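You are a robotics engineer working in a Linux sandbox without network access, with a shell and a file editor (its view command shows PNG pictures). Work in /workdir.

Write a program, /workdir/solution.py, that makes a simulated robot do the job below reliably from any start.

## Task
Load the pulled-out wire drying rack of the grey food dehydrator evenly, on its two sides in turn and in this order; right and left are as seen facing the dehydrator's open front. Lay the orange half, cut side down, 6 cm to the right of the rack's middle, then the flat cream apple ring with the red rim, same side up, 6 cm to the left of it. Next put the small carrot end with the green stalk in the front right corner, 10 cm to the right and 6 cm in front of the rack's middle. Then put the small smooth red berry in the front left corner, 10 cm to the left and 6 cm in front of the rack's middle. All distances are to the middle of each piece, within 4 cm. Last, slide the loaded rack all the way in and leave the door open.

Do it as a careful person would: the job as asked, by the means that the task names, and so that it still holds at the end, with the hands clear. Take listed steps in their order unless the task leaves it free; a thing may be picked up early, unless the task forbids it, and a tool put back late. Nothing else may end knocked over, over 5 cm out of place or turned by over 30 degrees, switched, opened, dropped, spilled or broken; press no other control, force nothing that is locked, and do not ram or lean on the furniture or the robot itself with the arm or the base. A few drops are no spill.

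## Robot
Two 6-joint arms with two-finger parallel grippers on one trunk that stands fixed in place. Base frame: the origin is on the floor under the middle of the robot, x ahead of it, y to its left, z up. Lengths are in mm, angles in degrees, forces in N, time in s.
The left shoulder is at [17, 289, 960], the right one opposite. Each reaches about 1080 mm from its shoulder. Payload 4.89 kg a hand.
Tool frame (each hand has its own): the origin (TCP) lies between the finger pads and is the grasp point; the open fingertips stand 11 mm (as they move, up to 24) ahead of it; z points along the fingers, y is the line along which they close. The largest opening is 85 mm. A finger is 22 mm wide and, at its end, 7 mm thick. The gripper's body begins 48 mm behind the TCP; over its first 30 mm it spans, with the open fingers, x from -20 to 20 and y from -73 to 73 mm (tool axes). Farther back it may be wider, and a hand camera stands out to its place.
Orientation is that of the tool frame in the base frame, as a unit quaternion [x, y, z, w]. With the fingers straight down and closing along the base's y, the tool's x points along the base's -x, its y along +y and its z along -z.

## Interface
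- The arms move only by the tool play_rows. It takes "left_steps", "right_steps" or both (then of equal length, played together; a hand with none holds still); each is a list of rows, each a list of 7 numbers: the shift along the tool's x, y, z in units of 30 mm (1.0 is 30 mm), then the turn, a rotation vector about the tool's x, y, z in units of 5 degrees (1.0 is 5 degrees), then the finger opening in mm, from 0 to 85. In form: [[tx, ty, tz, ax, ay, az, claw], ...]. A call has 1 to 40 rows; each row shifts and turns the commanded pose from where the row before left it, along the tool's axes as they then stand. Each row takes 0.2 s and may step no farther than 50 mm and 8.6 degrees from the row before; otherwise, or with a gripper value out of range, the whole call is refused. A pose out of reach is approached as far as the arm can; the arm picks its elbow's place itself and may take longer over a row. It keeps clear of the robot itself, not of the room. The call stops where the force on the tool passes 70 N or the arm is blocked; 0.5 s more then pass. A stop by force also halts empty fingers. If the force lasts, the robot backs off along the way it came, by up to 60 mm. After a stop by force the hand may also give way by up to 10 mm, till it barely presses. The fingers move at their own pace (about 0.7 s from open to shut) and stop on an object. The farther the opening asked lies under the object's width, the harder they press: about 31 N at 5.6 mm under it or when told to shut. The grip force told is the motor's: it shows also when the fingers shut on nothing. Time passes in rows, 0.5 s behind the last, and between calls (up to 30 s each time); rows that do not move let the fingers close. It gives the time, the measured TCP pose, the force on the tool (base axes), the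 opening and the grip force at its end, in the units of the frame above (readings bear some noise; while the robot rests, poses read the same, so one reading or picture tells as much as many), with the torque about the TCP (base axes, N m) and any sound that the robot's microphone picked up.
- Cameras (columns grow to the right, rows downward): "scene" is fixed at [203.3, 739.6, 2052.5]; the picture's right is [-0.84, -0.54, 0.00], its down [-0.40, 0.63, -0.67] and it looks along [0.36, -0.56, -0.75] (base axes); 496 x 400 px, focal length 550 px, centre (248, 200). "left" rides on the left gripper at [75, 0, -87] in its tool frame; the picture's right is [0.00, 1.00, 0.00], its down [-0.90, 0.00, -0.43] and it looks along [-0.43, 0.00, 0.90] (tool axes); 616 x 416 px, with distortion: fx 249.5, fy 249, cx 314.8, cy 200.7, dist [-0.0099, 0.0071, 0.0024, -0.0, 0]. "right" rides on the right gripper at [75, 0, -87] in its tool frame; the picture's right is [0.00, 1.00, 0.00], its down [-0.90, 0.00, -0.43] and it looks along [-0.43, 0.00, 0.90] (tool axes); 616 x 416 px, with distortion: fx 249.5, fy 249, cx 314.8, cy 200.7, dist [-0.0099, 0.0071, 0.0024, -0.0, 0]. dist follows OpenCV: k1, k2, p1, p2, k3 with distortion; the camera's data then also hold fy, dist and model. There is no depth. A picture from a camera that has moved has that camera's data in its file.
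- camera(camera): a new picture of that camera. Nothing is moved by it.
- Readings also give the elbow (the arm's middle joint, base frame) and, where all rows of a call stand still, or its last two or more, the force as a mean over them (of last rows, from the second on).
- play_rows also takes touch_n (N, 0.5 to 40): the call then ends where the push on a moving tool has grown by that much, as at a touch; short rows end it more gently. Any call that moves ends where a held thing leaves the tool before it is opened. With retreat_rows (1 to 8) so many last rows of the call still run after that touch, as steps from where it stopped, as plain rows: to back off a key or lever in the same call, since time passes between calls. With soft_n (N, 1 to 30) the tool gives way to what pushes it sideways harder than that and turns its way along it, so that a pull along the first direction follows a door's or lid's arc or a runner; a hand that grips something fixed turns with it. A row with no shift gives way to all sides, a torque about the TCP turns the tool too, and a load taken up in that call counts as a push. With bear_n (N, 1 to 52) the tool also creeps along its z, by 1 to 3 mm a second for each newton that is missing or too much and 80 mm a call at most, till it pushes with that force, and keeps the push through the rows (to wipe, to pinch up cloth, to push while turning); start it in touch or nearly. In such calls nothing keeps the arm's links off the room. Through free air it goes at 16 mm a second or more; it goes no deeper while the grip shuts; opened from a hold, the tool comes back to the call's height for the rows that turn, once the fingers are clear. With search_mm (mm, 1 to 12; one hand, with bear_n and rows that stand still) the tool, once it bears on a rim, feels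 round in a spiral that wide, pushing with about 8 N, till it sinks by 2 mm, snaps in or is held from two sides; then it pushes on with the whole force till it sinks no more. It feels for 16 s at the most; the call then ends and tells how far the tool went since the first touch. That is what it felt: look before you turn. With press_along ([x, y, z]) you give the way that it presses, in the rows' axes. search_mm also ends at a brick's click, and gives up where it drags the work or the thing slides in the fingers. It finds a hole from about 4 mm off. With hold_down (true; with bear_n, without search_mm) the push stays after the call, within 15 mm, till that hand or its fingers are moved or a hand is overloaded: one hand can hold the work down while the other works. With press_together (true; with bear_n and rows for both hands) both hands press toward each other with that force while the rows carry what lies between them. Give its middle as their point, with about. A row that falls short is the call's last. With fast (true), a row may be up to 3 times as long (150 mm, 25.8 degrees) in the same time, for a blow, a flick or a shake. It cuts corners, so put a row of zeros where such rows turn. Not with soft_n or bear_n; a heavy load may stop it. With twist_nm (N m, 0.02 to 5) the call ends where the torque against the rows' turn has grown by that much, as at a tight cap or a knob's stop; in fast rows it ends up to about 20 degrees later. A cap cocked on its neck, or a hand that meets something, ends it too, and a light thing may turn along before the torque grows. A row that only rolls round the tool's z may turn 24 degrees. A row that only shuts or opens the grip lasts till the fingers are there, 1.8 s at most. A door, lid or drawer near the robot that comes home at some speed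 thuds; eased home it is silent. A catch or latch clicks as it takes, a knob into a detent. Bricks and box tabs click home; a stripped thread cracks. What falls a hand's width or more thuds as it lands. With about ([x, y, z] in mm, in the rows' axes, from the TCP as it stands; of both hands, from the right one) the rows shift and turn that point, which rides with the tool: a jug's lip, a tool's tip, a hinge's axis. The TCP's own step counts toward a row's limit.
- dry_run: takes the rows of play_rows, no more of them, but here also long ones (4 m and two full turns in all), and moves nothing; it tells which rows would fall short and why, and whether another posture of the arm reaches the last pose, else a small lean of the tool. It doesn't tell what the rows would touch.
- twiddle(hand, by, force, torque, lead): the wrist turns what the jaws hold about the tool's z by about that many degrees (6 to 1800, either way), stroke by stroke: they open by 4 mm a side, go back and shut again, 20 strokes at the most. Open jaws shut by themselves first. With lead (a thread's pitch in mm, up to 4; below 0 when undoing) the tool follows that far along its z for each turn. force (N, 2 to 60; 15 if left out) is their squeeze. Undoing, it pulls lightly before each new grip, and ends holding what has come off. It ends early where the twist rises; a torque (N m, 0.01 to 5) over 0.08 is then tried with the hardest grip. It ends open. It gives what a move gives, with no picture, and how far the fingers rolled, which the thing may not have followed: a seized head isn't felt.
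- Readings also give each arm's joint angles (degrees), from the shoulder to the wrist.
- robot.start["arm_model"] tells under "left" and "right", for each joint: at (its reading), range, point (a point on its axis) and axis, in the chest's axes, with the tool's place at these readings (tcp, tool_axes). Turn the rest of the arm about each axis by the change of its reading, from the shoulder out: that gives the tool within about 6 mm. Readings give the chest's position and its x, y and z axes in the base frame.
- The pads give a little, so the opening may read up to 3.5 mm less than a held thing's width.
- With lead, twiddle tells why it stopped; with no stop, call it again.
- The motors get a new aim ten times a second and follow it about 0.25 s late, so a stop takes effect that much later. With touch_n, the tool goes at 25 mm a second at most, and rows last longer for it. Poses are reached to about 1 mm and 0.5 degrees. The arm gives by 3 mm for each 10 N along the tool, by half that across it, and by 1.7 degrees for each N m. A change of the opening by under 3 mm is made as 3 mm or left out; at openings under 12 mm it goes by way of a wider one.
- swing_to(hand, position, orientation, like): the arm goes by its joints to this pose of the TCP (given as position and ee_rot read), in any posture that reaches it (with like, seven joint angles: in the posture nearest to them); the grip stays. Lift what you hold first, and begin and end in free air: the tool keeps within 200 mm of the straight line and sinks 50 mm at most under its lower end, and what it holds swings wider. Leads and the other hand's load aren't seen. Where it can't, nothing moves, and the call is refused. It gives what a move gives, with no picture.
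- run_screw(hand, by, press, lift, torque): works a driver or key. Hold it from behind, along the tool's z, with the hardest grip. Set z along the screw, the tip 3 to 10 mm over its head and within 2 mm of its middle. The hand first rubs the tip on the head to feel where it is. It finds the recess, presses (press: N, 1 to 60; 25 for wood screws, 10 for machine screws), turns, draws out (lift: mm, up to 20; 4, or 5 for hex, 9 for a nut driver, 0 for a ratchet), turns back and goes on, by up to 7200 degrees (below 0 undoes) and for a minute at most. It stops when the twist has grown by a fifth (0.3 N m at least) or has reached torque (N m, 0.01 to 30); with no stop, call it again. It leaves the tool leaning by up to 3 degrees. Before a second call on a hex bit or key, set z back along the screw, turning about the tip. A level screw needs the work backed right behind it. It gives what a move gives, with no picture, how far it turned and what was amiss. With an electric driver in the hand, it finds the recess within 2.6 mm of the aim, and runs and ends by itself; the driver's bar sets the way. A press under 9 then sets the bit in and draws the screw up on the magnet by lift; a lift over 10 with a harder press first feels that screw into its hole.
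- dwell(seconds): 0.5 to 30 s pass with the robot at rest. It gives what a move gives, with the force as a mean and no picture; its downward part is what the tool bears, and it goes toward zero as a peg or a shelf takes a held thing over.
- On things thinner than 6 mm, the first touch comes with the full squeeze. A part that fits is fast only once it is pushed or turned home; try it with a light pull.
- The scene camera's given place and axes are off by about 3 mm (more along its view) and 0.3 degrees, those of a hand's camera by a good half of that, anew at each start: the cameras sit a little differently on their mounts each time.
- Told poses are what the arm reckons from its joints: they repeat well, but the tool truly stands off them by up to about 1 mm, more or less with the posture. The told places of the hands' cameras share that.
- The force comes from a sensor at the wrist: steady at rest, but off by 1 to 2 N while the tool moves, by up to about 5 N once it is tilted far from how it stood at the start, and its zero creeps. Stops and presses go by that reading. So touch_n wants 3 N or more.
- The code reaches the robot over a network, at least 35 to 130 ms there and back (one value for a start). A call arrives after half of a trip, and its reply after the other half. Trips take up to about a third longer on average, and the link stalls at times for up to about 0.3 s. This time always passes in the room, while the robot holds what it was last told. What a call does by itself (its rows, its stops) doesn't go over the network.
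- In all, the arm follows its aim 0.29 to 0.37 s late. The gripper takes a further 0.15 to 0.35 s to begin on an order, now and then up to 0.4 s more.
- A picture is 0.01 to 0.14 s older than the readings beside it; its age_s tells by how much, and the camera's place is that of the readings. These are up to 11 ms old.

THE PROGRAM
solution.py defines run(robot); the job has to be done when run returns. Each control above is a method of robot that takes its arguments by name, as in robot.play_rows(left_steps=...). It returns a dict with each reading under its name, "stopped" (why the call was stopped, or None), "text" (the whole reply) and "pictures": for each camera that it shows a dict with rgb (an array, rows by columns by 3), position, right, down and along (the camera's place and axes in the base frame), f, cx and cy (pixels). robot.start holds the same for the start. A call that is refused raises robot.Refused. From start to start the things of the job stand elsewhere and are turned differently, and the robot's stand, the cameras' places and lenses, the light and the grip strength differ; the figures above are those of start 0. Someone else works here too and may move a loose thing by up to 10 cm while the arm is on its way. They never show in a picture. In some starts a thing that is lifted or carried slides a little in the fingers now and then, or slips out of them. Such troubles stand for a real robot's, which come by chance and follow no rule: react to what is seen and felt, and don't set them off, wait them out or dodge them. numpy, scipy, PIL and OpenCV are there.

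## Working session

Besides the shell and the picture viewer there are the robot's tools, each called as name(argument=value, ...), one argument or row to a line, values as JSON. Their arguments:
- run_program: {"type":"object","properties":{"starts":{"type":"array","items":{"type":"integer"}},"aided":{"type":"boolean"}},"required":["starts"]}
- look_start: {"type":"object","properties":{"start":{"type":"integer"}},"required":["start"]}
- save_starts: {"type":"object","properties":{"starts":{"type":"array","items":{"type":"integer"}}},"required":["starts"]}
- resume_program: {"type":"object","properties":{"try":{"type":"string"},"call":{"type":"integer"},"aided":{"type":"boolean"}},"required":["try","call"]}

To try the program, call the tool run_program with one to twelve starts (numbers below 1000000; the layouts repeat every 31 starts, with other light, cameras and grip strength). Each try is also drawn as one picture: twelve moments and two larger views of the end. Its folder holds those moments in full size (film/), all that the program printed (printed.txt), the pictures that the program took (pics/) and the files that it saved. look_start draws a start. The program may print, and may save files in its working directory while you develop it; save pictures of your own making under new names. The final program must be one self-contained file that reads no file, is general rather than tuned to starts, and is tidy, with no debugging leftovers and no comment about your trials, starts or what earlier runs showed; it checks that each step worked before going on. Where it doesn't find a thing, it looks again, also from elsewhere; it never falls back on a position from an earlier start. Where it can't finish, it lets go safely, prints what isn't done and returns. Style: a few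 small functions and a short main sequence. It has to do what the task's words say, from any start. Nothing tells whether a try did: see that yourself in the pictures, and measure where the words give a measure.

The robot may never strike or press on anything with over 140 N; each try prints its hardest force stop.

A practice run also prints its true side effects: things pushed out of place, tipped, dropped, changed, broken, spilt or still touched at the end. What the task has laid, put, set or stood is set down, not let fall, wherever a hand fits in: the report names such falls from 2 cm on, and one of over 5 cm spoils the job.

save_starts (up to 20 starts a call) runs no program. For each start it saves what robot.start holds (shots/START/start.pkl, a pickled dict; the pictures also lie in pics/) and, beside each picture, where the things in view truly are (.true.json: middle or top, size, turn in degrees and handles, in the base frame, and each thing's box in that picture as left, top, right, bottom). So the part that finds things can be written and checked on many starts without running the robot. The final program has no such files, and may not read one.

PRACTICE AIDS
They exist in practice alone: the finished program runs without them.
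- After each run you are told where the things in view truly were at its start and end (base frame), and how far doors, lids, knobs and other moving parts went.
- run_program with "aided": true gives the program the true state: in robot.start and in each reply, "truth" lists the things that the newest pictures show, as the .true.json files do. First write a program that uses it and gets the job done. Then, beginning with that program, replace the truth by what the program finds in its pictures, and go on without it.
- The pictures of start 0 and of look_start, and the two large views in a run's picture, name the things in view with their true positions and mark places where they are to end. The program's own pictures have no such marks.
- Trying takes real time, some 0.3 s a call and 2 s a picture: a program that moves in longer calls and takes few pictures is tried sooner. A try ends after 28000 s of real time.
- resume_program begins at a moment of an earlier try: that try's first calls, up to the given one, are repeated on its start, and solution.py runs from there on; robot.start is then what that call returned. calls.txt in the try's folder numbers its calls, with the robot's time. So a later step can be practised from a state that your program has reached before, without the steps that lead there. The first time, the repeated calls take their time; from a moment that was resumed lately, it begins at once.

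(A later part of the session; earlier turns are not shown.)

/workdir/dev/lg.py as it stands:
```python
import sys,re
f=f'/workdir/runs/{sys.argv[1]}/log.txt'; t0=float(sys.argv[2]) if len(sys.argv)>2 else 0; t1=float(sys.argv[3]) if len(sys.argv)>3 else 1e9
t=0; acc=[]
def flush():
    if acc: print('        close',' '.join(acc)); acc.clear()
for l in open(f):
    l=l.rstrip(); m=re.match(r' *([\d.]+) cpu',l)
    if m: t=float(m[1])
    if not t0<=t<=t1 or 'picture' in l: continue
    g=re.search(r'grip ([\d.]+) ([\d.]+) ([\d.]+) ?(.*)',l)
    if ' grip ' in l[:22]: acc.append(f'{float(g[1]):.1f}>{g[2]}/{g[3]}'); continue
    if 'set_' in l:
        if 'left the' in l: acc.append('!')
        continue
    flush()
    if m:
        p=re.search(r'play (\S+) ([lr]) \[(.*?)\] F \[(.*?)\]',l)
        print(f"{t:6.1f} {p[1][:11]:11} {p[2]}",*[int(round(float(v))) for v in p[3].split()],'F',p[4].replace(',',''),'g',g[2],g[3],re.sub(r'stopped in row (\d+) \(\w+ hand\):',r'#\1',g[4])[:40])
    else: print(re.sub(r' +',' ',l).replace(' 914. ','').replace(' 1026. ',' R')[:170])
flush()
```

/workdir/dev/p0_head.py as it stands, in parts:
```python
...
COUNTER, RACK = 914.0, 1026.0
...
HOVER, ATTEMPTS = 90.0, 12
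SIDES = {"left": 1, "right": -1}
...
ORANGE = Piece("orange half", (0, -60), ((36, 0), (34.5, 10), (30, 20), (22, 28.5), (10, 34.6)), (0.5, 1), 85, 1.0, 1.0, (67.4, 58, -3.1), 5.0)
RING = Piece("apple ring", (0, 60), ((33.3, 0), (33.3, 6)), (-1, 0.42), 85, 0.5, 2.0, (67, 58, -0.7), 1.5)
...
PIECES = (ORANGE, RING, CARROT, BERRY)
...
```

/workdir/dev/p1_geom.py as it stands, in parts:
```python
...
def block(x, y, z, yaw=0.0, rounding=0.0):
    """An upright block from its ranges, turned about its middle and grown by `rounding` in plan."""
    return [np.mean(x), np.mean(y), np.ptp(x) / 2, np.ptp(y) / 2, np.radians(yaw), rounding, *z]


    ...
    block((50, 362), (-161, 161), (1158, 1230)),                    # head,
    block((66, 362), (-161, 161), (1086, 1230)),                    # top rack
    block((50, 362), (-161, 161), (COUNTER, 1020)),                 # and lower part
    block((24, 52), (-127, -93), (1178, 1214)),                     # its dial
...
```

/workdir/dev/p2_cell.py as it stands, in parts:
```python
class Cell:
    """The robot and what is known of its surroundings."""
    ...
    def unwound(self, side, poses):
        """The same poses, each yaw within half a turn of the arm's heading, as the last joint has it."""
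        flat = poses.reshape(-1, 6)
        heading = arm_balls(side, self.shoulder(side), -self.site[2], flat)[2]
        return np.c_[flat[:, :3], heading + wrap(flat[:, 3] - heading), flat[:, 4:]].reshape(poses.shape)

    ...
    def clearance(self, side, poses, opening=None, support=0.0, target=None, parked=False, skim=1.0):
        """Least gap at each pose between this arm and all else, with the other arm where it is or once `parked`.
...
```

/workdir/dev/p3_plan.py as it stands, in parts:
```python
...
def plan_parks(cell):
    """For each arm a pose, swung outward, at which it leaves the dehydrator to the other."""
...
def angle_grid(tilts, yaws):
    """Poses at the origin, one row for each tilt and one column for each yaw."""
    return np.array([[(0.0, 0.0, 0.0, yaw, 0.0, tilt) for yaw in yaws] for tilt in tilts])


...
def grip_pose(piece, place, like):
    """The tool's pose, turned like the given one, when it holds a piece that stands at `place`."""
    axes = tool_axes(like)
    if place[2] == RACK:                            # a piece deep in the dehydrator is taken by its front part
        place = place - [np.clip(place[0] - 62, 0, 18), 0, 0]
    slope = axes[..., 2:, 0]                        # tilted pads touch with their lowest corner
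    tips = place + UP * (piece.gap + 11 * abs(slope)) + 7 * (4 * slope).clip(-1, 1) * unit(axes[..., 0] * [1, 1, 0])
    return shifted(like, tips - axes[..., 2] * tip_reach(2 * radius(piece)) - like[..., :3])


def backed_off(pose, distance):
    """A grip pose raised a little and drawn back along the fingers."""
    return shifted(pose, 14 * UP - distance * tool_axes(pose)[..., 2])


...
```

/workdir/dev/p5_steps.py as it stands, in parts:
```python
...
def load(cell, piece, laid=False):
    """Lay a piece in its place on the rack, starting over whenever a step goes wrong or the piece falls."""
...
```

View /workdir/runs/043_start21/film.png

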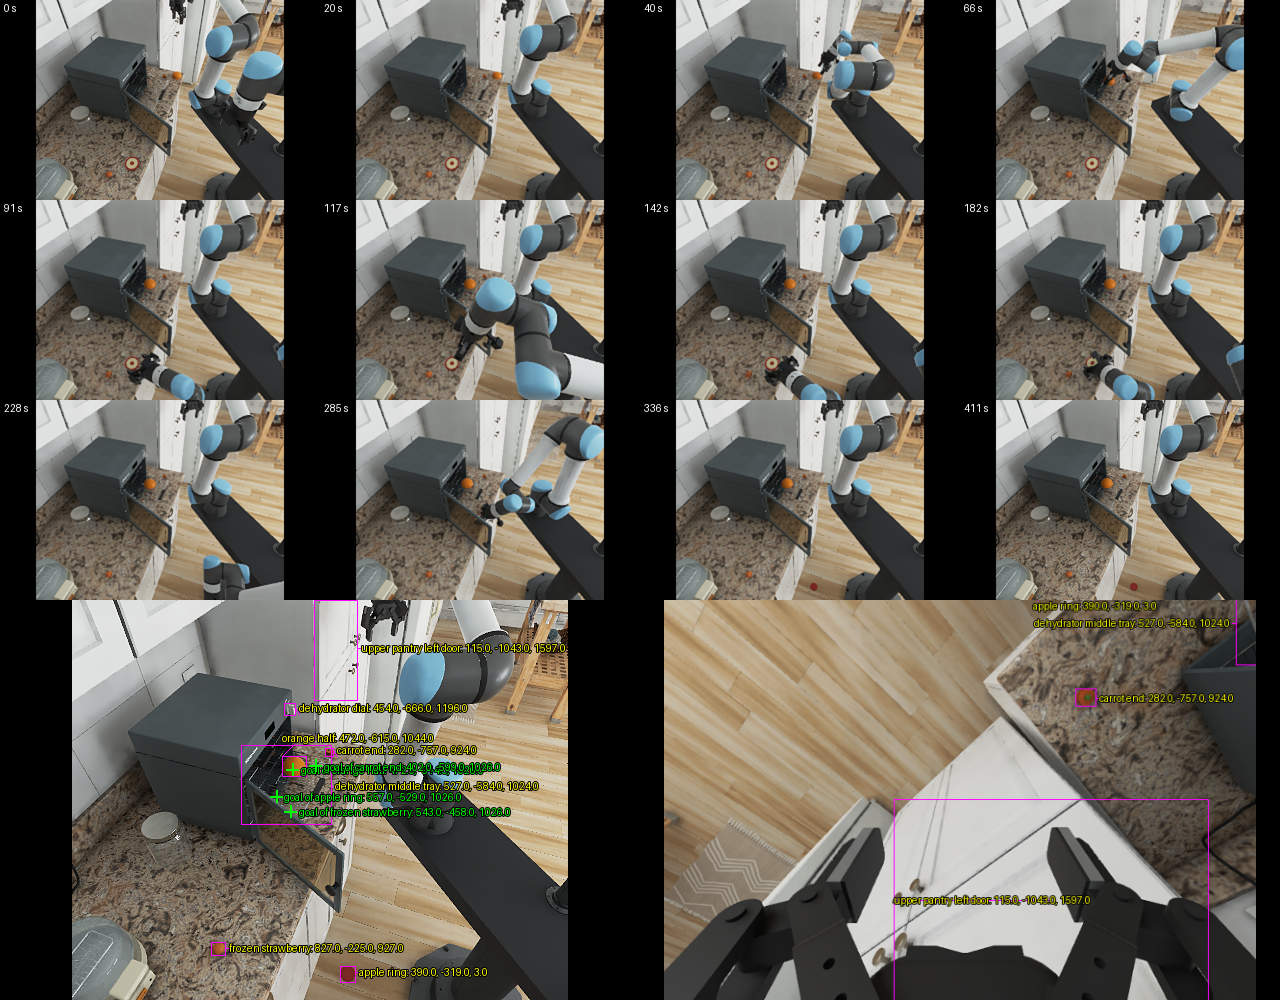

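```bash
cd /workdir/dev; python lg.py 043_start0 50 760 | grep -v "^ seen$" | cut -c1-250 | awk 'NR<=95'
```

```text
        close 64.3>67.2/12.2
  61.0 put/travel  r -12 -58 1072 20 0 25 F -0.4 -0.2 -0.9 g 66.9 11.9 
  62.5 load/put    r -12 -60 1056 20 0 25 F 0.0 0.4 -1.0 g 66.9 12.2 
  65.2 load/put    r -11 -60 1046 20 0 25 F -0.1 -0.9 0.7 g 66.9 12.0 #10 TOUCH
  70.0 put/move    r -47 -73 1142 20 0 25 F 0.0 0.0 -0.1 g 85.1 0.1 
 seen orange half[ -12.3 -58.6 R] carrot end[ 18.8 -307.7]
  76.8 use_arm/tra r -376 -673 1282 -38 0 0 F 0.2 0.1 0.2 g 85.1 0.1 
  82.7 reach_fo/tr l -18 324 1035 -55 0 15 F 0.3 0.1 -0.5 g 85.1 0.0 
 seen apple ring[ -5.8 307.3] berry[-90.6 314.]
  86.1 reach_fo/mo l -10 313 983 -55 0 15 F 0.4 -0.1 0.0 g 85.1 0.1 
 seen apple ring[ -5.6 307.2] berry[-90.8 313.7]
  88.8 reach_fo/mo l -3 305 948 -55 0 15 F 0.3 -0.4 0.1 g 85.1 0.1 
  90.6 reach_fo/mo l -4 305 934 -55 0 15 F 0.3 0.0 0.0 g 85.1 0.0 
  93.4 take/reach_ l -4 305 927 -55 0 15 F 0.3 -0.1 0.5 g 85.1 0.2 #11 TOUCH
  94.6 reach_fo/mo l -4 304 933 -55 0 15 F 0.5 -0.4 -0.5 g 85.1 0.1 
        close 67.0>67.2/0.0 66.3>66.4/0.0 65.6>66.4/0.0 64.9>65.2/0.2 64.2>64.7/0.5 ! 63.5>64.1/1.3 62.8>63.6/2.3
 149.7 put/travel  l -10 58 1073 -30 0 15 F 0.0 0.2 -0.5 g 63.6 2.1 
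 151.3 load/put    l -10 59 1056 -30 0 15 F 0.2 0.0 -0.5 g 63.6 2.2 
 154.1 load/put    l -10 60 1046 -30 0 15 F -0.1 0.1 0.6 g 63.6 1.9 #10 TOUCH
 158.9 put/move    l -30 70 1146 -30 0 15 F 0.6 0.2 -1.1 g 85.1 0.0 
 seen apple ring[ -11.9 62.4 R] carrot end[ 16.3 -305.9] orange half[ -13.9 -58.3 R]
 169.9 use_arm/tra l -340 605 1283 29 0 0 F 0.3 0.9 0.0 g 85.1 0.0 
 179.9 reach_fo/tr r 21 -300 1044 40 0 -5 F -0.4 0.4 1.4 g 56.3 0.1 
 seen carrot end[ 17.7 -305.7]
 183.3 reach_fo/mo r 20 -304 989 40 0 -5 F -0.3 -0.4 1.4 g 56.3 0.2 
 seen carrot end[ 18.1 -305.7]
 185.9 reach_fo/mo r 18 -306 954 40 0 -5 F 0.4 0.5 1.1 g 56.3 0.0 
 187.7 reach_fo/mo r 18 -306 940 40 0 -5 F 0.1 1.3 1.5 g 56.3 0.1 
 190.4 take/reach_ r 18 -306 934 40 0 -5 F 0.0 -0.6 1.8 g 56.3 0.2 #10 TOUCH
 191.6 reach_fo/mo r 18 -306 940 40 0 -5 F 0.5 -0.5 1.4 g 56.3 0.1 
        close 28.7>28.3/0.1 25.6>27.7/8.4
 208.3 put/travel  r -61 -100 1079 40 0 -5 F 0.2 -0.1 1.8 g 27.7 8.0 
 209.9 load/put    r -60 -100 1063 40 0 -5 F -1.2 1.1 1.6 g 27.7 8.2 
 212.6 load/put    r -60 -100 1052 40 0 -5 F 0.4 0.5 2.6 g 27.7 7.9 #10 TOUCH
 217.3 put/move    r -54 -96 1156 40 0 -5 F -0.6 0.8 0.6 g 56.0 0.0 
 seen orange half[ -13.4 -58.6 R] carrot end[ -60.9 -98.6 R]
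 224.1 use_arm/tra r -373 -675 1279 -38 0 0 F 0.0 0.8 0.8 g 56.0 0.1 
 230.9 reach_fo/tr l -70 318 1043 10 0 -15 F -0.1 1.1 0.5 g 56.3 0.1 
 seen berry[-91.8 313.2]
 235.2 reach_fo/mo l -83 314 991 10 0 -15 F 0.8 0.8 1.1 g 56.3 0.0 
 seen berry[-92. 313.4]
 237.8 reach_fo/mo l -93 313 957 10 0 -15 F -0.2 0.7 0.9 g 56.3 0.0 
 239.6 reach_fo/mo l -93 313 942 10 0 -15 F -0.4 0.5 0.8 g 56.3 0.0 
 242.5 take/reach_ l -92 313 936 10 0 -15 F -0.4 0.8 1.9 g 56.3 0.2 #11 TOUCH
 243.7 reach_fo/mo l -94 314 942 10 0 -15 F 0.3 0.7 0.2 g 56.3 0.1 
        close 30.0>30.5/0.0 29.6>29.1/0.0 29.2>29.1/0.1 28.8>29.1/0.1 28.4>28.3/0.0 28.0>28.3/0.1 27.6>28.0/0.9
 298.2 put/travel  l -61 101 1083 -50 0 -15 F -0.3 1.0 1.4 g 28.0 0.5 
 300.0 load/put    l -61 100 1065 -50 0 -15 F -0.1 1.2 0.9 g 28.0 0.7 
 302.9 load/put    l -61 100 1053 -50 0 -15 F -0.1 1.0 0.6 g 28.0 0.7 #11 TOUCH
 307.7 put/move    l -45 83 1155 -50 0 -15 F -0.3 1.3 0.7 g 56.8 0.1 
 seen berry[ -57.8 98.4 R] apple ring[ 70.7 21.8 R]
 311.4 aim_came/tr l -104 0 1240 0 0 10 F 0.1 0.7 -0.5 g 56.8 0.0 
 seen carrot end[ -61.7 -100. R] orange half[ -15. -58.8 R] berry[ -60. 97.1 R] apple ring[ 68.7 21.8 R]
 317.9 use_arm/tra l -339 608 1281 29 0 0 F 0.0 0.6 0.3 g 56.8 0.0 
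 326.0 reach_fo/tr r -5 5 1124 15 0 45 F 1.0 -1.5 0.0 g 84.8 0.1 
 seen berry[ -56.9 97.5 R] apple ring[ 73.9 22.8 R] orange half[ -11. -58.3 R]
 329.7 reach_fo/mo r 34 15 1085 15 0 45 F -0.5 -0.7 0.5 g 84.8 0.1 
 seen apple ring[ 74.1 22.6 R]
 332.7 reach_fo/mo r 57 21 1060 16 0 45 F -0.1 -0.8 0.6 g 84.8 0.0 
 334.5 reach_fo/mo r 57 21 1047 15 0 46 F 0.6 -0.7 0.3 g 84.8 0.1 
 337.1 take/reach_ r 57 21 1041 15 0 45 F 0.2 0.0 1.4 g 85.1 0.1 #10 TOUCH
 338.1 reach_fo/mo r 57 22 1046 15 0 45 F 0.2 -0.1 -0.8 g 84.8 0.0 
        close 67.0>66.9/0.0 66.3>66.9/0.1 65.6>66.1/0.0 64.9>64.7/0.0 64.2>64.1/0.3 63.5>64.1/0.1 62.8>63.6/0.5 ! 62.1>62.4/0.9 61.4>61.9/1.1 60.7>61.6/2.1
 409.4 put/travel  r 26 29 1071 10 0 47 F 0.9 -0.3 0.2 g 60.8 0.0 #3 the held thing left the tool; the com
Trying the apple ring again: stopped in row 3 (right hand): the held thing left the tool; the commanded pose is now the measured one
        close 60.7>60.8/0.0
 417.6 load/withdr r 3 25 1105 10 0 47 F 0.5 -0.3 -0.2 g 85.1 0.1 
 423.6 use_arm/tra r -375 -674 1280 -38 0 0 F -0.4 0.7 0.7 g 85.1 0.2 
 428.3 aim_came/tr l -237 0 1338 0 0 20 F -0.4 1.2 -0.7 g 56.8 0.0 
 seen berry[ -55.4 98.3 R] apple ring[ 70. 27.8 R] orange half[ -15.9 -58.4 R] carrot end[ -62.8 -98.9 R]
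 434.6 use_arm/tra l -338 607 1276 29 0 0 F 0.0 0.9 -0.2 g 56.8 0.0 
 442.0 reach_fo/tr r -6 12 1125 15 0 45 F 0.5 -0.3 0.3 g 85.1 0.1 
 seen berry[ -50.5 98.6 R] apple ring[ 76.5 29.2 R] orange half[ -10.4 -59.1 R]
 445.7 reach_fo/mo r 33 21 1085 15 0 45 F 0.4 -0.9 -0.3 g 85.1 0.1 
 seen apple ring[ 76.9 29.1 R]
 448.7 reach_fo/mo r 57 28 1061 15 0 45 F 0.2 -1.1 0.3 g 85.1 0.0 
 450.5 reach_fo/mo r 57 28 1046 15 0 45 F 0.0 -0.6 1.3 g 85.1 0.1 
 453.2 take/reach_ r 57 28 1041 15 0 45 F 0.8 -0.3 0.9 g 85.1 0.4 #11 TOUCH
 454.2 reach_fo/mo r 57 28 1046 15 0 45 F 0.7 -0.2 0.3 g 85.1 0.0 
        close 67.0>67.2/0.0 66.3>66.4/0.1 65.6>66.4/0.1 64.9>65.2/0.0 64.2>64.4/0.0 63.5>63.3/0.7 62.8>63.3/0.0 62.1>62.4/0.1 61.4>60.5/4.3
 519.9 put/travel  r -5 62 1073 -20 0 45 F 0.7 -0.8 1.3 g 61.6 0.1 
 521.5 load/put    r -4 62 1057 -20 0 45 F 1.3 -0.2 1.6 g 61.6 0.1 
 524.2 load/put    r -5 61 1046 -20 0 45 F 1.2 -0.2 2.5 g 61.6 0.2 #10 TOUCH
 529.0 put/move    r -64 84 1124 -20 0 45 F 0.3 -0.4 1.1 g 85.1 0.0 
 seen berry[ -49.1 98.9 R] orange half[ -11. -58.5 R] apple ring[ 78.3 34.1 R] carrot end[ -59.4 -97.7 R]
 534.2 reach_fo/tr r -6 47 1124 -10 0 44 F 0.6 -0.1 0.8 g 85.1 0.1 
 seen orange half[ -12.2 -58.4 R] apple ring[ 78.6 34.2 R]
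 538.0 reach_fo/mo r 33 39 1085 -10 0 45 F 1.0 -0.2 1.3 g 85.1 0.2 
 seen apple ring[ 79.2 34.3 R]
 541.0 reach_fo/mo r 58 35 1060 -10 0 45 F 0.5 0.0 1.6 g 85.1 0.0 
 542.7 reach_fo/mo r 57 36 1047 -10 0 45 F 0.7 -0.5 0.4 g 85.1 0.0 
 545.5 take/reach_ r 56 34 1041 -10 0 45 F 1.1 -0.2 1.7 g 85.1 0.1 #10 TOUCH
 546.5 reach_fo/mo r 57 36 1045 -10 0 45 F 0.8 -0.7 0.2 g 85.1 0.0 
        close 67.0>67.2/0.1 66.3>66.4/0.2 65.6>66.4/0.1 64.9>65.2/0.0 64.2>64.4/0.1 63.5>63.6/0.5 62.8>63.6/0.0 62.1>62.4/0.4 61.4>62.4/0.1 60.7>59.6/1.7
 620.1 put/travel  r -4 62 1073 -20 0 45 F 1.1 -0.6 1.0 g 61.3 0.0 
```

```bash
cd /workdir/dev; cat > lib.py <<'EOF'
import sys,pickle,glob
exec(''.join(open(f'/workdir/dev/{f}').read() for f in ['p0_head.py','p1_geom.py','p2_cell.py','p3_plan.py','p4_see.py','p5_steps.py']))
np.set_printoptions(suppress=True,precision=1,linewidth=200)
def cell_from(f):
    d=pickle.load(open(f,'rb'))
    class R:
        start=d['reading']; Refused=KeyError
        def dry_run(**k): return {}
    c=Cell(R); c.site=d['site']; plan_parks(c); return c,d
EOF
python - <<'EOF'
exec(open('/workdir/dev/lib.py').read())
fs=sorted(glob.glob('/workdir/runs/043_start0/p*.pkl'))
seen=set()
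for f in fs:
    d=pickle.load(open(f,'rb'))
    for t in d['truth'] or []:
        if ('tray' in t['name'] or 'dehydrator' in t['name']) and t['name'] not in seen:
            seen.add(t['name']); print({k:v for k,v in t.items() if k!='box'})
for i,f in enumerate(fs):
    d=pickle.load(open(f,'rb')); print(i+1,d['tag'][:20],d['reading']['t'],end=' | ')
EOF
```

```text
{'name': 'dehydrator middle rack', 'top': [750.0, 10.0, 1026.0], 'size': [250.0, 160.0], 'yaw': -90.0}
{'name': 'dehydrator middle tray', 'centre': [768.0, 10.0, 1024.0], 'handles': [[651.0, 10.0, 1030.0]], 'moves': 'slides', 'axis': [-1.0, 0.0, 0.0], 'now': 170.0, 'shut_open': [0.0, 170.0]}
{'name': 'dehydrator door', 'centre': [652.0, 233.0, 1041.0], 'handles': [[532.0, 316.0, 1044.0]], 'moves': 'turns', 'axis': [0.0, 0.0, -1.0], 'pivot': [800.0, 168.0, 914.0], 'now': 115.0, 'shut_open': [0.0, 115.0]}
{'name': 'dehydrator dial', 'centre': [792.0, -100.0, 1196.0], 'handles': [[786.0, -100.0, 1196.0]], 'moves': 'turns', 'axis': [1.0, 0.0, 0.0], 'pivot': [802.0, -100.0, 1196.0], 'now': 0.0, 'shut_open': [0.0, 180.0]}
{'name': 'dehydrator top tray', 'centre': [938.0, 10.0, 1094.0], 'handles': [[821.0, 10.0, 1100.0]], 'moves': 'slides', 'axis': [-1.0, 0.0, 0.0], 'now': 0.0, 'shut_open': [0.0, 170.0]}
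{'name': 'food dehydrator', 'centre': [956.0, 10.0, 1071.0], 'size': [320.0, 308.0, 315.0], 'yaw': -90.0, 'tilt': 0, 'foot_top_z': [914.0, 1229.0]}
{'name': 'dehydrator bottom tray', 'centre': [938.0, 10.0, 954.0], 'handles': [[821.0, 10.0, 960.0]], 'moves': 'slides', 'axis': [-1.0, 0.0, 0.0], 'now': 0.0, 'shut_open': [0.0, 170.0]}
{'name': 'food dehydrator cord', 'centre': [1169.0, -210.0, 963.0], 'corners': [[1206.0, -270.0, 1080.0], [1133.0, -92.0, 938.0], [1113.0, -90.0, 944.0], [1175.0, -271.0, 1004.0]], 'top_z': 1080.0}
{'name': 'food dehydrator plug', 'centre': [1225.0, -270.0, 1080.0], 'size': [25.0, 22.0, 26.0], 'yaw': -90.0, 'tilt': 90, 'foot_top_z': [1069.0, 1091.0]}
{'name': 'dehydrator fan', 'centre': [1089.0, 10.0, 1042.0], 'moves': 'turns', 'axis': [-1.0, 0.0, 0.0], 'pivot': [1090.0, 10.0, 1042.0], 'now': -0.0, 'shut_open': [0.0, 360.0]}
1 find_dehydrator/run/ 0.0 | 2 find_dehydrator/run/ 0.0 | 3 find_dehydrator/run/ 0.0 | 4 find_dehydrator/run/ 11.7 | 5 look/search/find_foo 14.8 | 6 look/search/find_foo 17.8 | 7 look/search/find_foo 25.2 | 8 look/reach_for/take/ 31.2 | 9 look/reach_for/take/ 34.6 | 10 look/put/load/run 70.0 | 11 look/reach_for/take/ 82.7 | 12 look/reach_for/take/ 86.1 | 13 look/put/load/run 158.9 | 14 look/reach_for/take/ 179.9 | 15 look/reach_for/take/ 183.3 | 16 look/put/load/run 217.3 | 17 look/reach_for/take/ 230.9 | 18 look/reach_for/take/ 235.2 | 19 look/put/load/run 307.7 | 20 look/check_rack/run/ 311.4 | 21 look/reach_for/take/ 326.0 | 22 look/reach_for/take/ 329.7 | 23 look/search/load/che 428.3 | 24 look/reach_for/take/ 442.0 | 25 look/reach_for/take/ 445.7 | 26 look/put/load/check_ 529.0 | 27 look/reach_for/take/ 534.2 | 28 look/reach_for/take/ 538.0 | 29 look/put/load/check_ 629.2 | 30 look/reach_for/take/ 635.0 | 31 look/reach_for/take/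 639.0 | 32 look/put/load/check_ 745.6 | 
```

```bash
cd /workdir/dev; python - <<'EOF'
exec(open('/workdir/dev/lib.py').read())
ims=[pickle.load(open(f'/workdir/runs/043_start0/p{i:03d}.pkl','rb'))['pic']['rgb'][::-1,::-1] for i in (20,21,22,26)]
cv2.imwrite('/workdir/tmp/a.png',np.vstack([np.hstack(ims[:2]),np.hstack(ims[2:])])[...,::-1])
EOF
```

```text
(no output)
```

View /workdir/tmp/a.png

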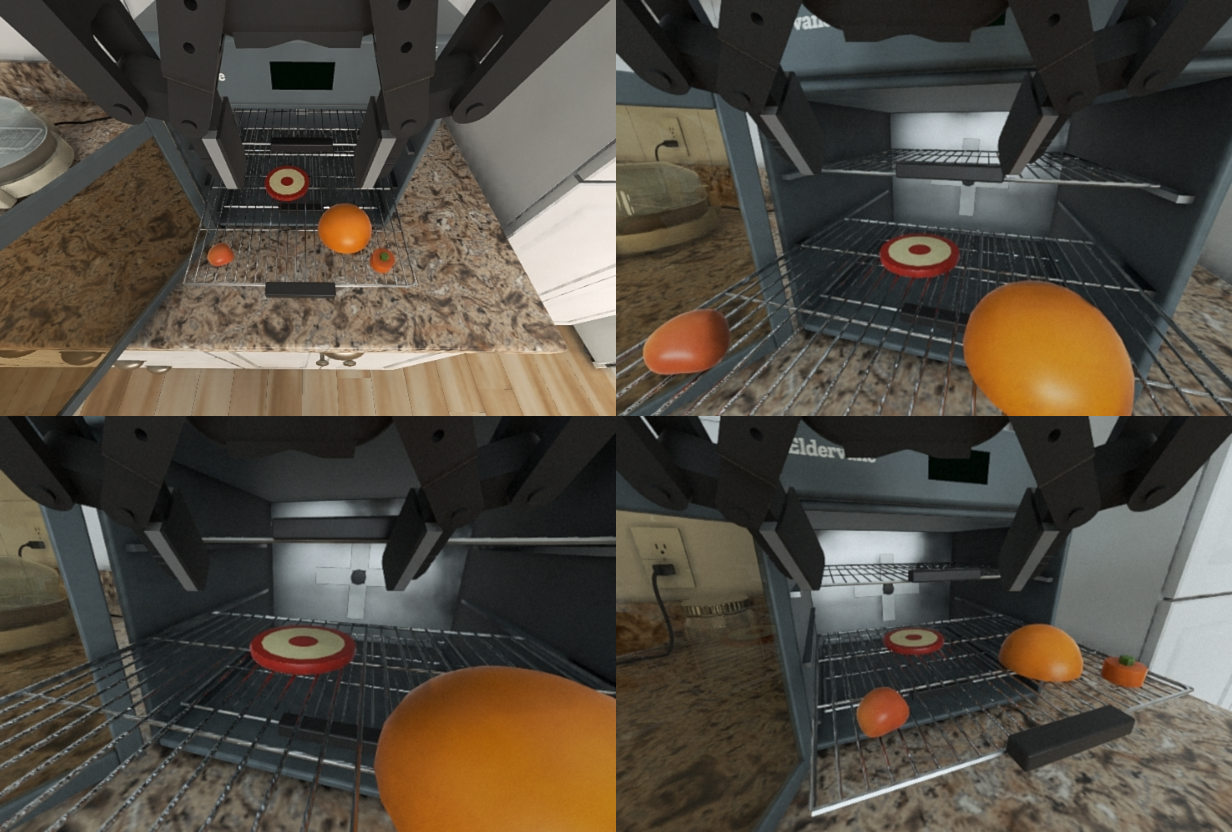

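```bash
cd /workdir/dev; python - <<'EOF'
def sub(f,a,b):
    s=open(f).read(); assert s.count(a)==1,(f,a,s.count(a)); open(f,'w').write(s.replace(a,b))
sub('p1_geom.py','''    block((66, 362), (-161, 161), (1086, 1230)),                    # top rack
''','''    block((76, 362), (-161, 161), (1090, 1230)),                    # top rack,
    block((66, 86), (-41, 41), (1092, 1106)),                       # its handle
''')
sub('p3_plan.py','''    if place[2] == RACK:                            # a piece deep in the dehydrator is taken by its front part
        place = place - [np.clip(place[0] - 62, 0, 18), 0, 0]
''','')
EOF
python - <<'EOF'
exec(open('/workdir/dev/lib.py').read())
for run in ('043_start0/p020','043_start21/p010'):
  c,d=cell_from(f'/workdir/runs/{run}.pkl')
  for piece in (RING,ORANGE):
    for y in (20,60,95):
      out=[]
      for x in (50,70,80,90,100,110):
        c.places={p:np.array([max(p.goal[0],-12) if p.goal[0]==0 else -60,p.goal[1],RACK])*1.0 for p in PIECES}
        for p in (RING,ORANGE): c.places[p][0]=-12
        place=np.array([x,y*np.sign(piece.goal[1]),RACK]); c.places[piece]=place
        best=(-99,)
        for side in SIDES:
            poses=c.unwound(side,grip_pose(piece,place,angle_grid(range(-75,76,5),range(-180,180,5))))
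            way=np.stack([poses]+[backed_off(poses,k) for k in (0,30,60,HOVER)])
            g=c.clearance(side,way,piece.opening,RACK,piece,parked=True).min(axis=0)
            i=np.unravel_index(g.argmax(),g.shape)
            if g[i]>best[0]: best=(g[i],side[0],poses[i][3],poses[i][5])
        out.append('x%d: %.0f %s %d/%d'%(x,*best))
      print(run[4:11],piece.name[:6],'y',y,' | '.join(out))
EOF
```

```text
start0/ apple  y 20 x50: 6 l 20/40 | x70: 2 r 0/45 | x80: -2 l -175/-60 | x90: -7 r 0/50 | x100: -15 r 0/50 | x110: -16 l 0/55
start0/ apple  y 60 x50: 12 l -160/-55 | x70: 6 l -165/-60 | x80: -2 r 180/-60 | x90: -7 r 0/50 | x100: -15 r 0/50 | x110: -16 l 15/55
start0/ apple  y 95 x50: 8 l -150/-60 | x70: -4 l -155/-60 | x80: -8 l -160/-65 | x90: -13 l -160/-65 | x100: -16 r 15/55 | x110: -18 r 15/55
start0/ orange y 20 x50: 15 l -180/-55 | x70: 7 r 180/-60 | x80: -1 r 185/-65 | x90: -6 r 190/-65 | x100: -12 r -155/-70 | x110: -16 l -10/55
start0/ orange y 60 x50: 15 l -185/-55 | x70: 7 r 180/-60 | x80: -0 r 180/-65 | x90: -2 r 180/-65 | x100: -10 r 185/-70 | x110: -13 r 190/-70
start0/ orange y 95 x50: 6 r 150/-60 | x70: -5 r 154/-60 | x80: -8 r 155/-60 | x90: -10 r 165/-65 | x100: -13 r 170/-70 | x110: -18 l -15/55
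start21 apple  y 20 x50: 6 r 20/40 | x70: 2 r 0/45 | x80: -3 r 180/-60 | x90: -7 r 180/-65 | x100: -11 r 185/-65 | x110: -16 r -20/55
start21 apple  y 60 x50: 11 r 5/40 | x70: 7 r 180/-60 | x80: -2 r 180/-60 | x90: -7 r -155/-65 | x100: -12 r -155/-70 | x110: -16 r -14/55
start21 apple  y 95 x50: 6 r -150/-55 | x70: -2 r -150/-65 | x80: -6 r -145/-65 | x90: -14 r 195/-60 | x100: -16 r 15/55 | x110: -18 r 15/55
start21 orange y 20 x50: 15 r 174/-55 | x70: 7 r 175/-60 | x80: -0 r -160/-65 | x90: -2 r 174/-65 | x100: -10 r 180/-70 | x110: -14 r -165/-70
start21 orange y 60 x50: 15 r 169/-55 | x70: 6 r 170/-60 | x80: -0 r 164/-65 | x90: -3 r -170/-65 | x100: -10 r -170/-70 | x110: -12 r 175/-70
start21 orange y 95 x50: 6 r 150/-60 | x70: -2 r 149/-65 | x80: -6 r 155/-65 | x90: -8 r 160/-65 | x100: -10 r 165/-70 | x110: -16 r 165/-70
```

```bash
cd /workdir/dev; python lg.py 043_start1 70 620 | grep -v "^ seen$\|reach_fo/mo\|take/reach" | cut -c1-220 | head -70
```

```text
  70.5 put/move    r -45 -52 1138 -10 0 30 F 0.8 -1.4 -2.0 g 85.3 0.0 
 seen orange half[ -0.6 -56.8 R] carrot end[ -17. -356.1]
  76.8 use_arm/tra r -375 -576 1283 -33 0 0 F 0.5 0.1 -0.2 g 85.3 0.0 
  82.5 reach_fo/tr l -106 377 1034 -75 0 15 F 0.1 0.0 0.5 g 85.3 0.0 
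 seen apple ring[-102. 356.8]
 seen apple ring[-102. 356.2]
        close 67.0>67.2/0.1 66.3>66.8/0.1 65.6>65.9/1.3 64.9>65.9/1.9
 121.7 put/travel  l -21 317 1128 -64 0 19 F 0.1 0.4 0.4 g 65.5 1.9 #9 the held thing left the tool; the com
Trying the apple ring again: stopped in row 9 (left hand): the held thing left the tool; the commanded pose is now the measured one
        close 64.9>65.5/1.9
 126.1 load/withdr l -21 317 1142 -64 0 19 F 0.4 0.2 0.2 g 65.5 2.2 
 134.4 put/travel  l 1 61 1074 30 0 19 F 0.2 0.1 1.0 g 65.5 1.8 
 135.9 load/put    l 2 61 1056 30 0 18 F 0.3 0.2 0.8 g 65.5 1.4 
 138.3 load/put    l 2 61 1047 30 0 18 F 0.0 0.3 2.1 g 65.5 1.8 #9 TOUCH
 143.0 put/move    l -24 47 1146 30 0 19 F 0.7 0.4 0.5 g 85.3 0.2 
 seen orange half[ 2.1 -62.6 R] apple ring[ -0.8 57.8 R]
 153.0 use_arm/tra l -321 646 1280 25 0 0 F 0.6 0.0 0.3 g 85.3 0.1 
 159.6 reach_fo/tr r -18 -357 1044 15 0 0 F 0.1 -0.6 0.0 g 56.5 0.2 
 seen carrot end[ -14.4 -356.2]
 seen carrot end[ -14.6 -355.6]
        close 28.7>28.3/0.0 25.6>27.5/6.2
 187.1 put/travel  r -60 -100 1080 40 0 0 F 0.3 -0.3 -0.1 g 27.5 5.6 
 188.5 load/put    r -60 -101 1061 40 0 0 F 0.2 -0.8 -0.3 g 27.5 6.3 
 190.8 load/put    r -60 -100 1052 40 0 0 F 0.3 -0.5 0.6 g 27.5 5.9 #9 TOUCH
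 195.6 put/move    r -60 -101 1155 40 0 0 F -0.3 -0.8 -0.9 g 56.1 0.2 
 seen carrot end[ -60.5 -98.9 R] orange half[ 1.4 -58.4 R]
 201.4 use_arm/tra r -373 -577 1284 -33 0 0 F 1.2 -0.2 -0.8 g 56.1 0.1 
 206.7 reach_fo/tr l 4 580 1041 0 0 20 F 0.2 0.8 0.9 g 56.5 0.1 
 seen berry[ 36.6 580.5]
 seen berry[ 37.1 580.5]
        close 30.0>30.4/0.1 29.6>29.2/0.0 29.2>29.2/0.1 28.8>29.2/0.0 28.4>28.3/0.0 28.0>28.3/0.1 27.6>27.5/0.5 27.2>27.5/0.2 26.8>27.3/1.3
 280.3 put/travel  l -60 99 1083 -10 0 20 F -0.2 0.4 0.9 g 27.3 0.9 
 281.8 load/put    l -60 100 1066 -10 0 20 F 0.1 1.0 0.9 g 27.3 0.8 
 284.5 load/put    l -61 101 1053 -10 0 20 F -0.3 0.6 2.0 g 27.3 1.3 #11 TOUCH
 289.3 put/move    l -91 105 1153 -10 0 20 F 0.1 0.1 0.7 g 56.1 0.0 
 seen berry[ -61.2 98.4 R] orange half[ 2.7 -65.1 R] carrot end[ -60.2 -105.5 R] apple ring[ 72.5 38.6 R]
 298.1 use_arm/tra l -318 649 1282 25 0 0 F 0.4 0.5 0.2 g 56.1 0.1 
 302.8 aim_came/tr r -106 1 1240 0 0 10 F 0.3 -0.7 -0.3 g 56.1 0.0 
 seen berry[ -61.5 102.8 R] carrot end[ -60.8 -99.7 R] orange half[ 1.2 -58.6 R] apple ring[ 71.4 44.7 R]
 308.7 reach_fo/tr r -6 51 1125 -5 0 45 F 2.0 -1.0 -2.3 g 85.3 0.0 
 seen orange half[ -0.4 -58.4 R] apple ring[ 70.1 45.3 R]
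 seen apple ring[ 69.4 45.5 R]
        close 67.0>67.2/0.1 66.3>65.9/0.1 65.6>65.9/0.0 64.9>65.1/0.0 64.2>64.5/0.8 63.5>64.0/1.0 62.8>63.6/1.4 62.1>63.2/2.5
 371.6 put/travel  r 18 48 1066 -6 0 44 F 1.9 -0.7 -2.1 g 61.9 0.0 #3 the held thing left the tool; the com
Trying the apple ring again: stopped in row 3 (right hand): the held thing left the tool; the commanded pose is now the measured one
        close 62.1>61.9/0.2
 379.2 load/withdr r -2 50 1102 -6 0 44 F 1.9 -0.7 -2.4 g 85.3 0.0 
 382.2 aim_came/tr r -239 -1 1337 0 0 20 F 0.9 -0.4 -1.1 g 85.3 0.1 
 seen berry[ -61.7 101.6 R] orange half[ 0.8 -59.2 R] carrot end[ -60.4 -100. R] apple ring[ 72.9 45.1 R]
 388.2 reach_fo/tr r -7 51 1124 -5 0 45 F 1.1 -1.2 -2.0 g 85.3 0.0 
 seen orange half[ -0.1 -58.5 R] apple ring[ 71.5 46.8 R]
 seen apple ring[ 71.4 46.8 R]
        close 67.0>67.2/0.1 66.3>66.4/0.1 65.6>66.4/0.1 64.9>65.1/0.6 64.2>64.5/0.3 63.5>63.6/0.5 62.8>63.6/0.4 ! 62.1>62.8/1.1 61.4>61.1/4.5
 460.5 put/travel  r -5 62 1074 -20 0 46 F 1.7 -1.1 -2.6 g 62.4 0.1 
 462.0 load/put    r -5 62 1055 -20 0 45 F 0.8 -1.2 -2.4 g 62.4 0.0 
 464.4 load/put    r -5 62 1048 -20 0 46 F -0.2 -1.2 0.4 g 56.7 0.8 #9 TOUCH
 468.9 put/move    r -65 83 1123 -20 0 46 F 1.0 -1.0 -2.2 g 85.3 0.2 
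 seen berry[ -63.5 104.4 R] orange half[ -0.5 -57.4 R] carrot end[ -63.4 -94.3 R] apple ring[ 73.2 47.2 R]
 473.8 reach_fo/tr r -6 53 1125 -5 0 45 F 1.1 0.0 -2.4 g 85.3 0.1 
 seen orange half[ -0.2 -58.8 R] apple ring[ 74.1 47.3 R]
 seen apple ring[ 73.7 48. R]
        close 67.0>67.2/0.1 66.3>66.4/0.1 65.6>66.4/0.1 64.9>65.1/0.2 64.2>64.5/0.2 63.5>63.6/0.5 62.8>63.6/0.0 62.1>62.4/0.4 61.4>60.9/2.8
 545.6 put/travel  r -5 61 1074 -20 0 45 F 0.8 -1.3 -2.3 g 62.8 0.0 
 547.1 load/put    r -4 62 1056 -20 0 45 F 1.0 -1.0 -2.2 g 62.4 0.0 
 549.7 load/put    r -4 63 1047 -20 0 45 F 0.7 -0.4 -0.9 g 62.8 0.3 #10 TOUCH
 554.4 put/move    r -66 84 1124 -20 0 45 F 1.1 -0.6 -1.8 g 85.3 0.0 
 seen berry[ -63.2 104.5 R] orange half[ -0.4 -57.4 R] carrot end[ -63.3 -94.6 R] apple ring[ 76.5 49.3 R]
 560.1 reach_fo/tr r -7 56 1123 -5 0 45 F 1.4 -0.7 -2.7 g 85.3 0.2 
 seen orange half[ -1.3 -57.4 R] apple ring[ 75.4 50. R]
 seen apple ring[ 75.3 50.1 R]
```

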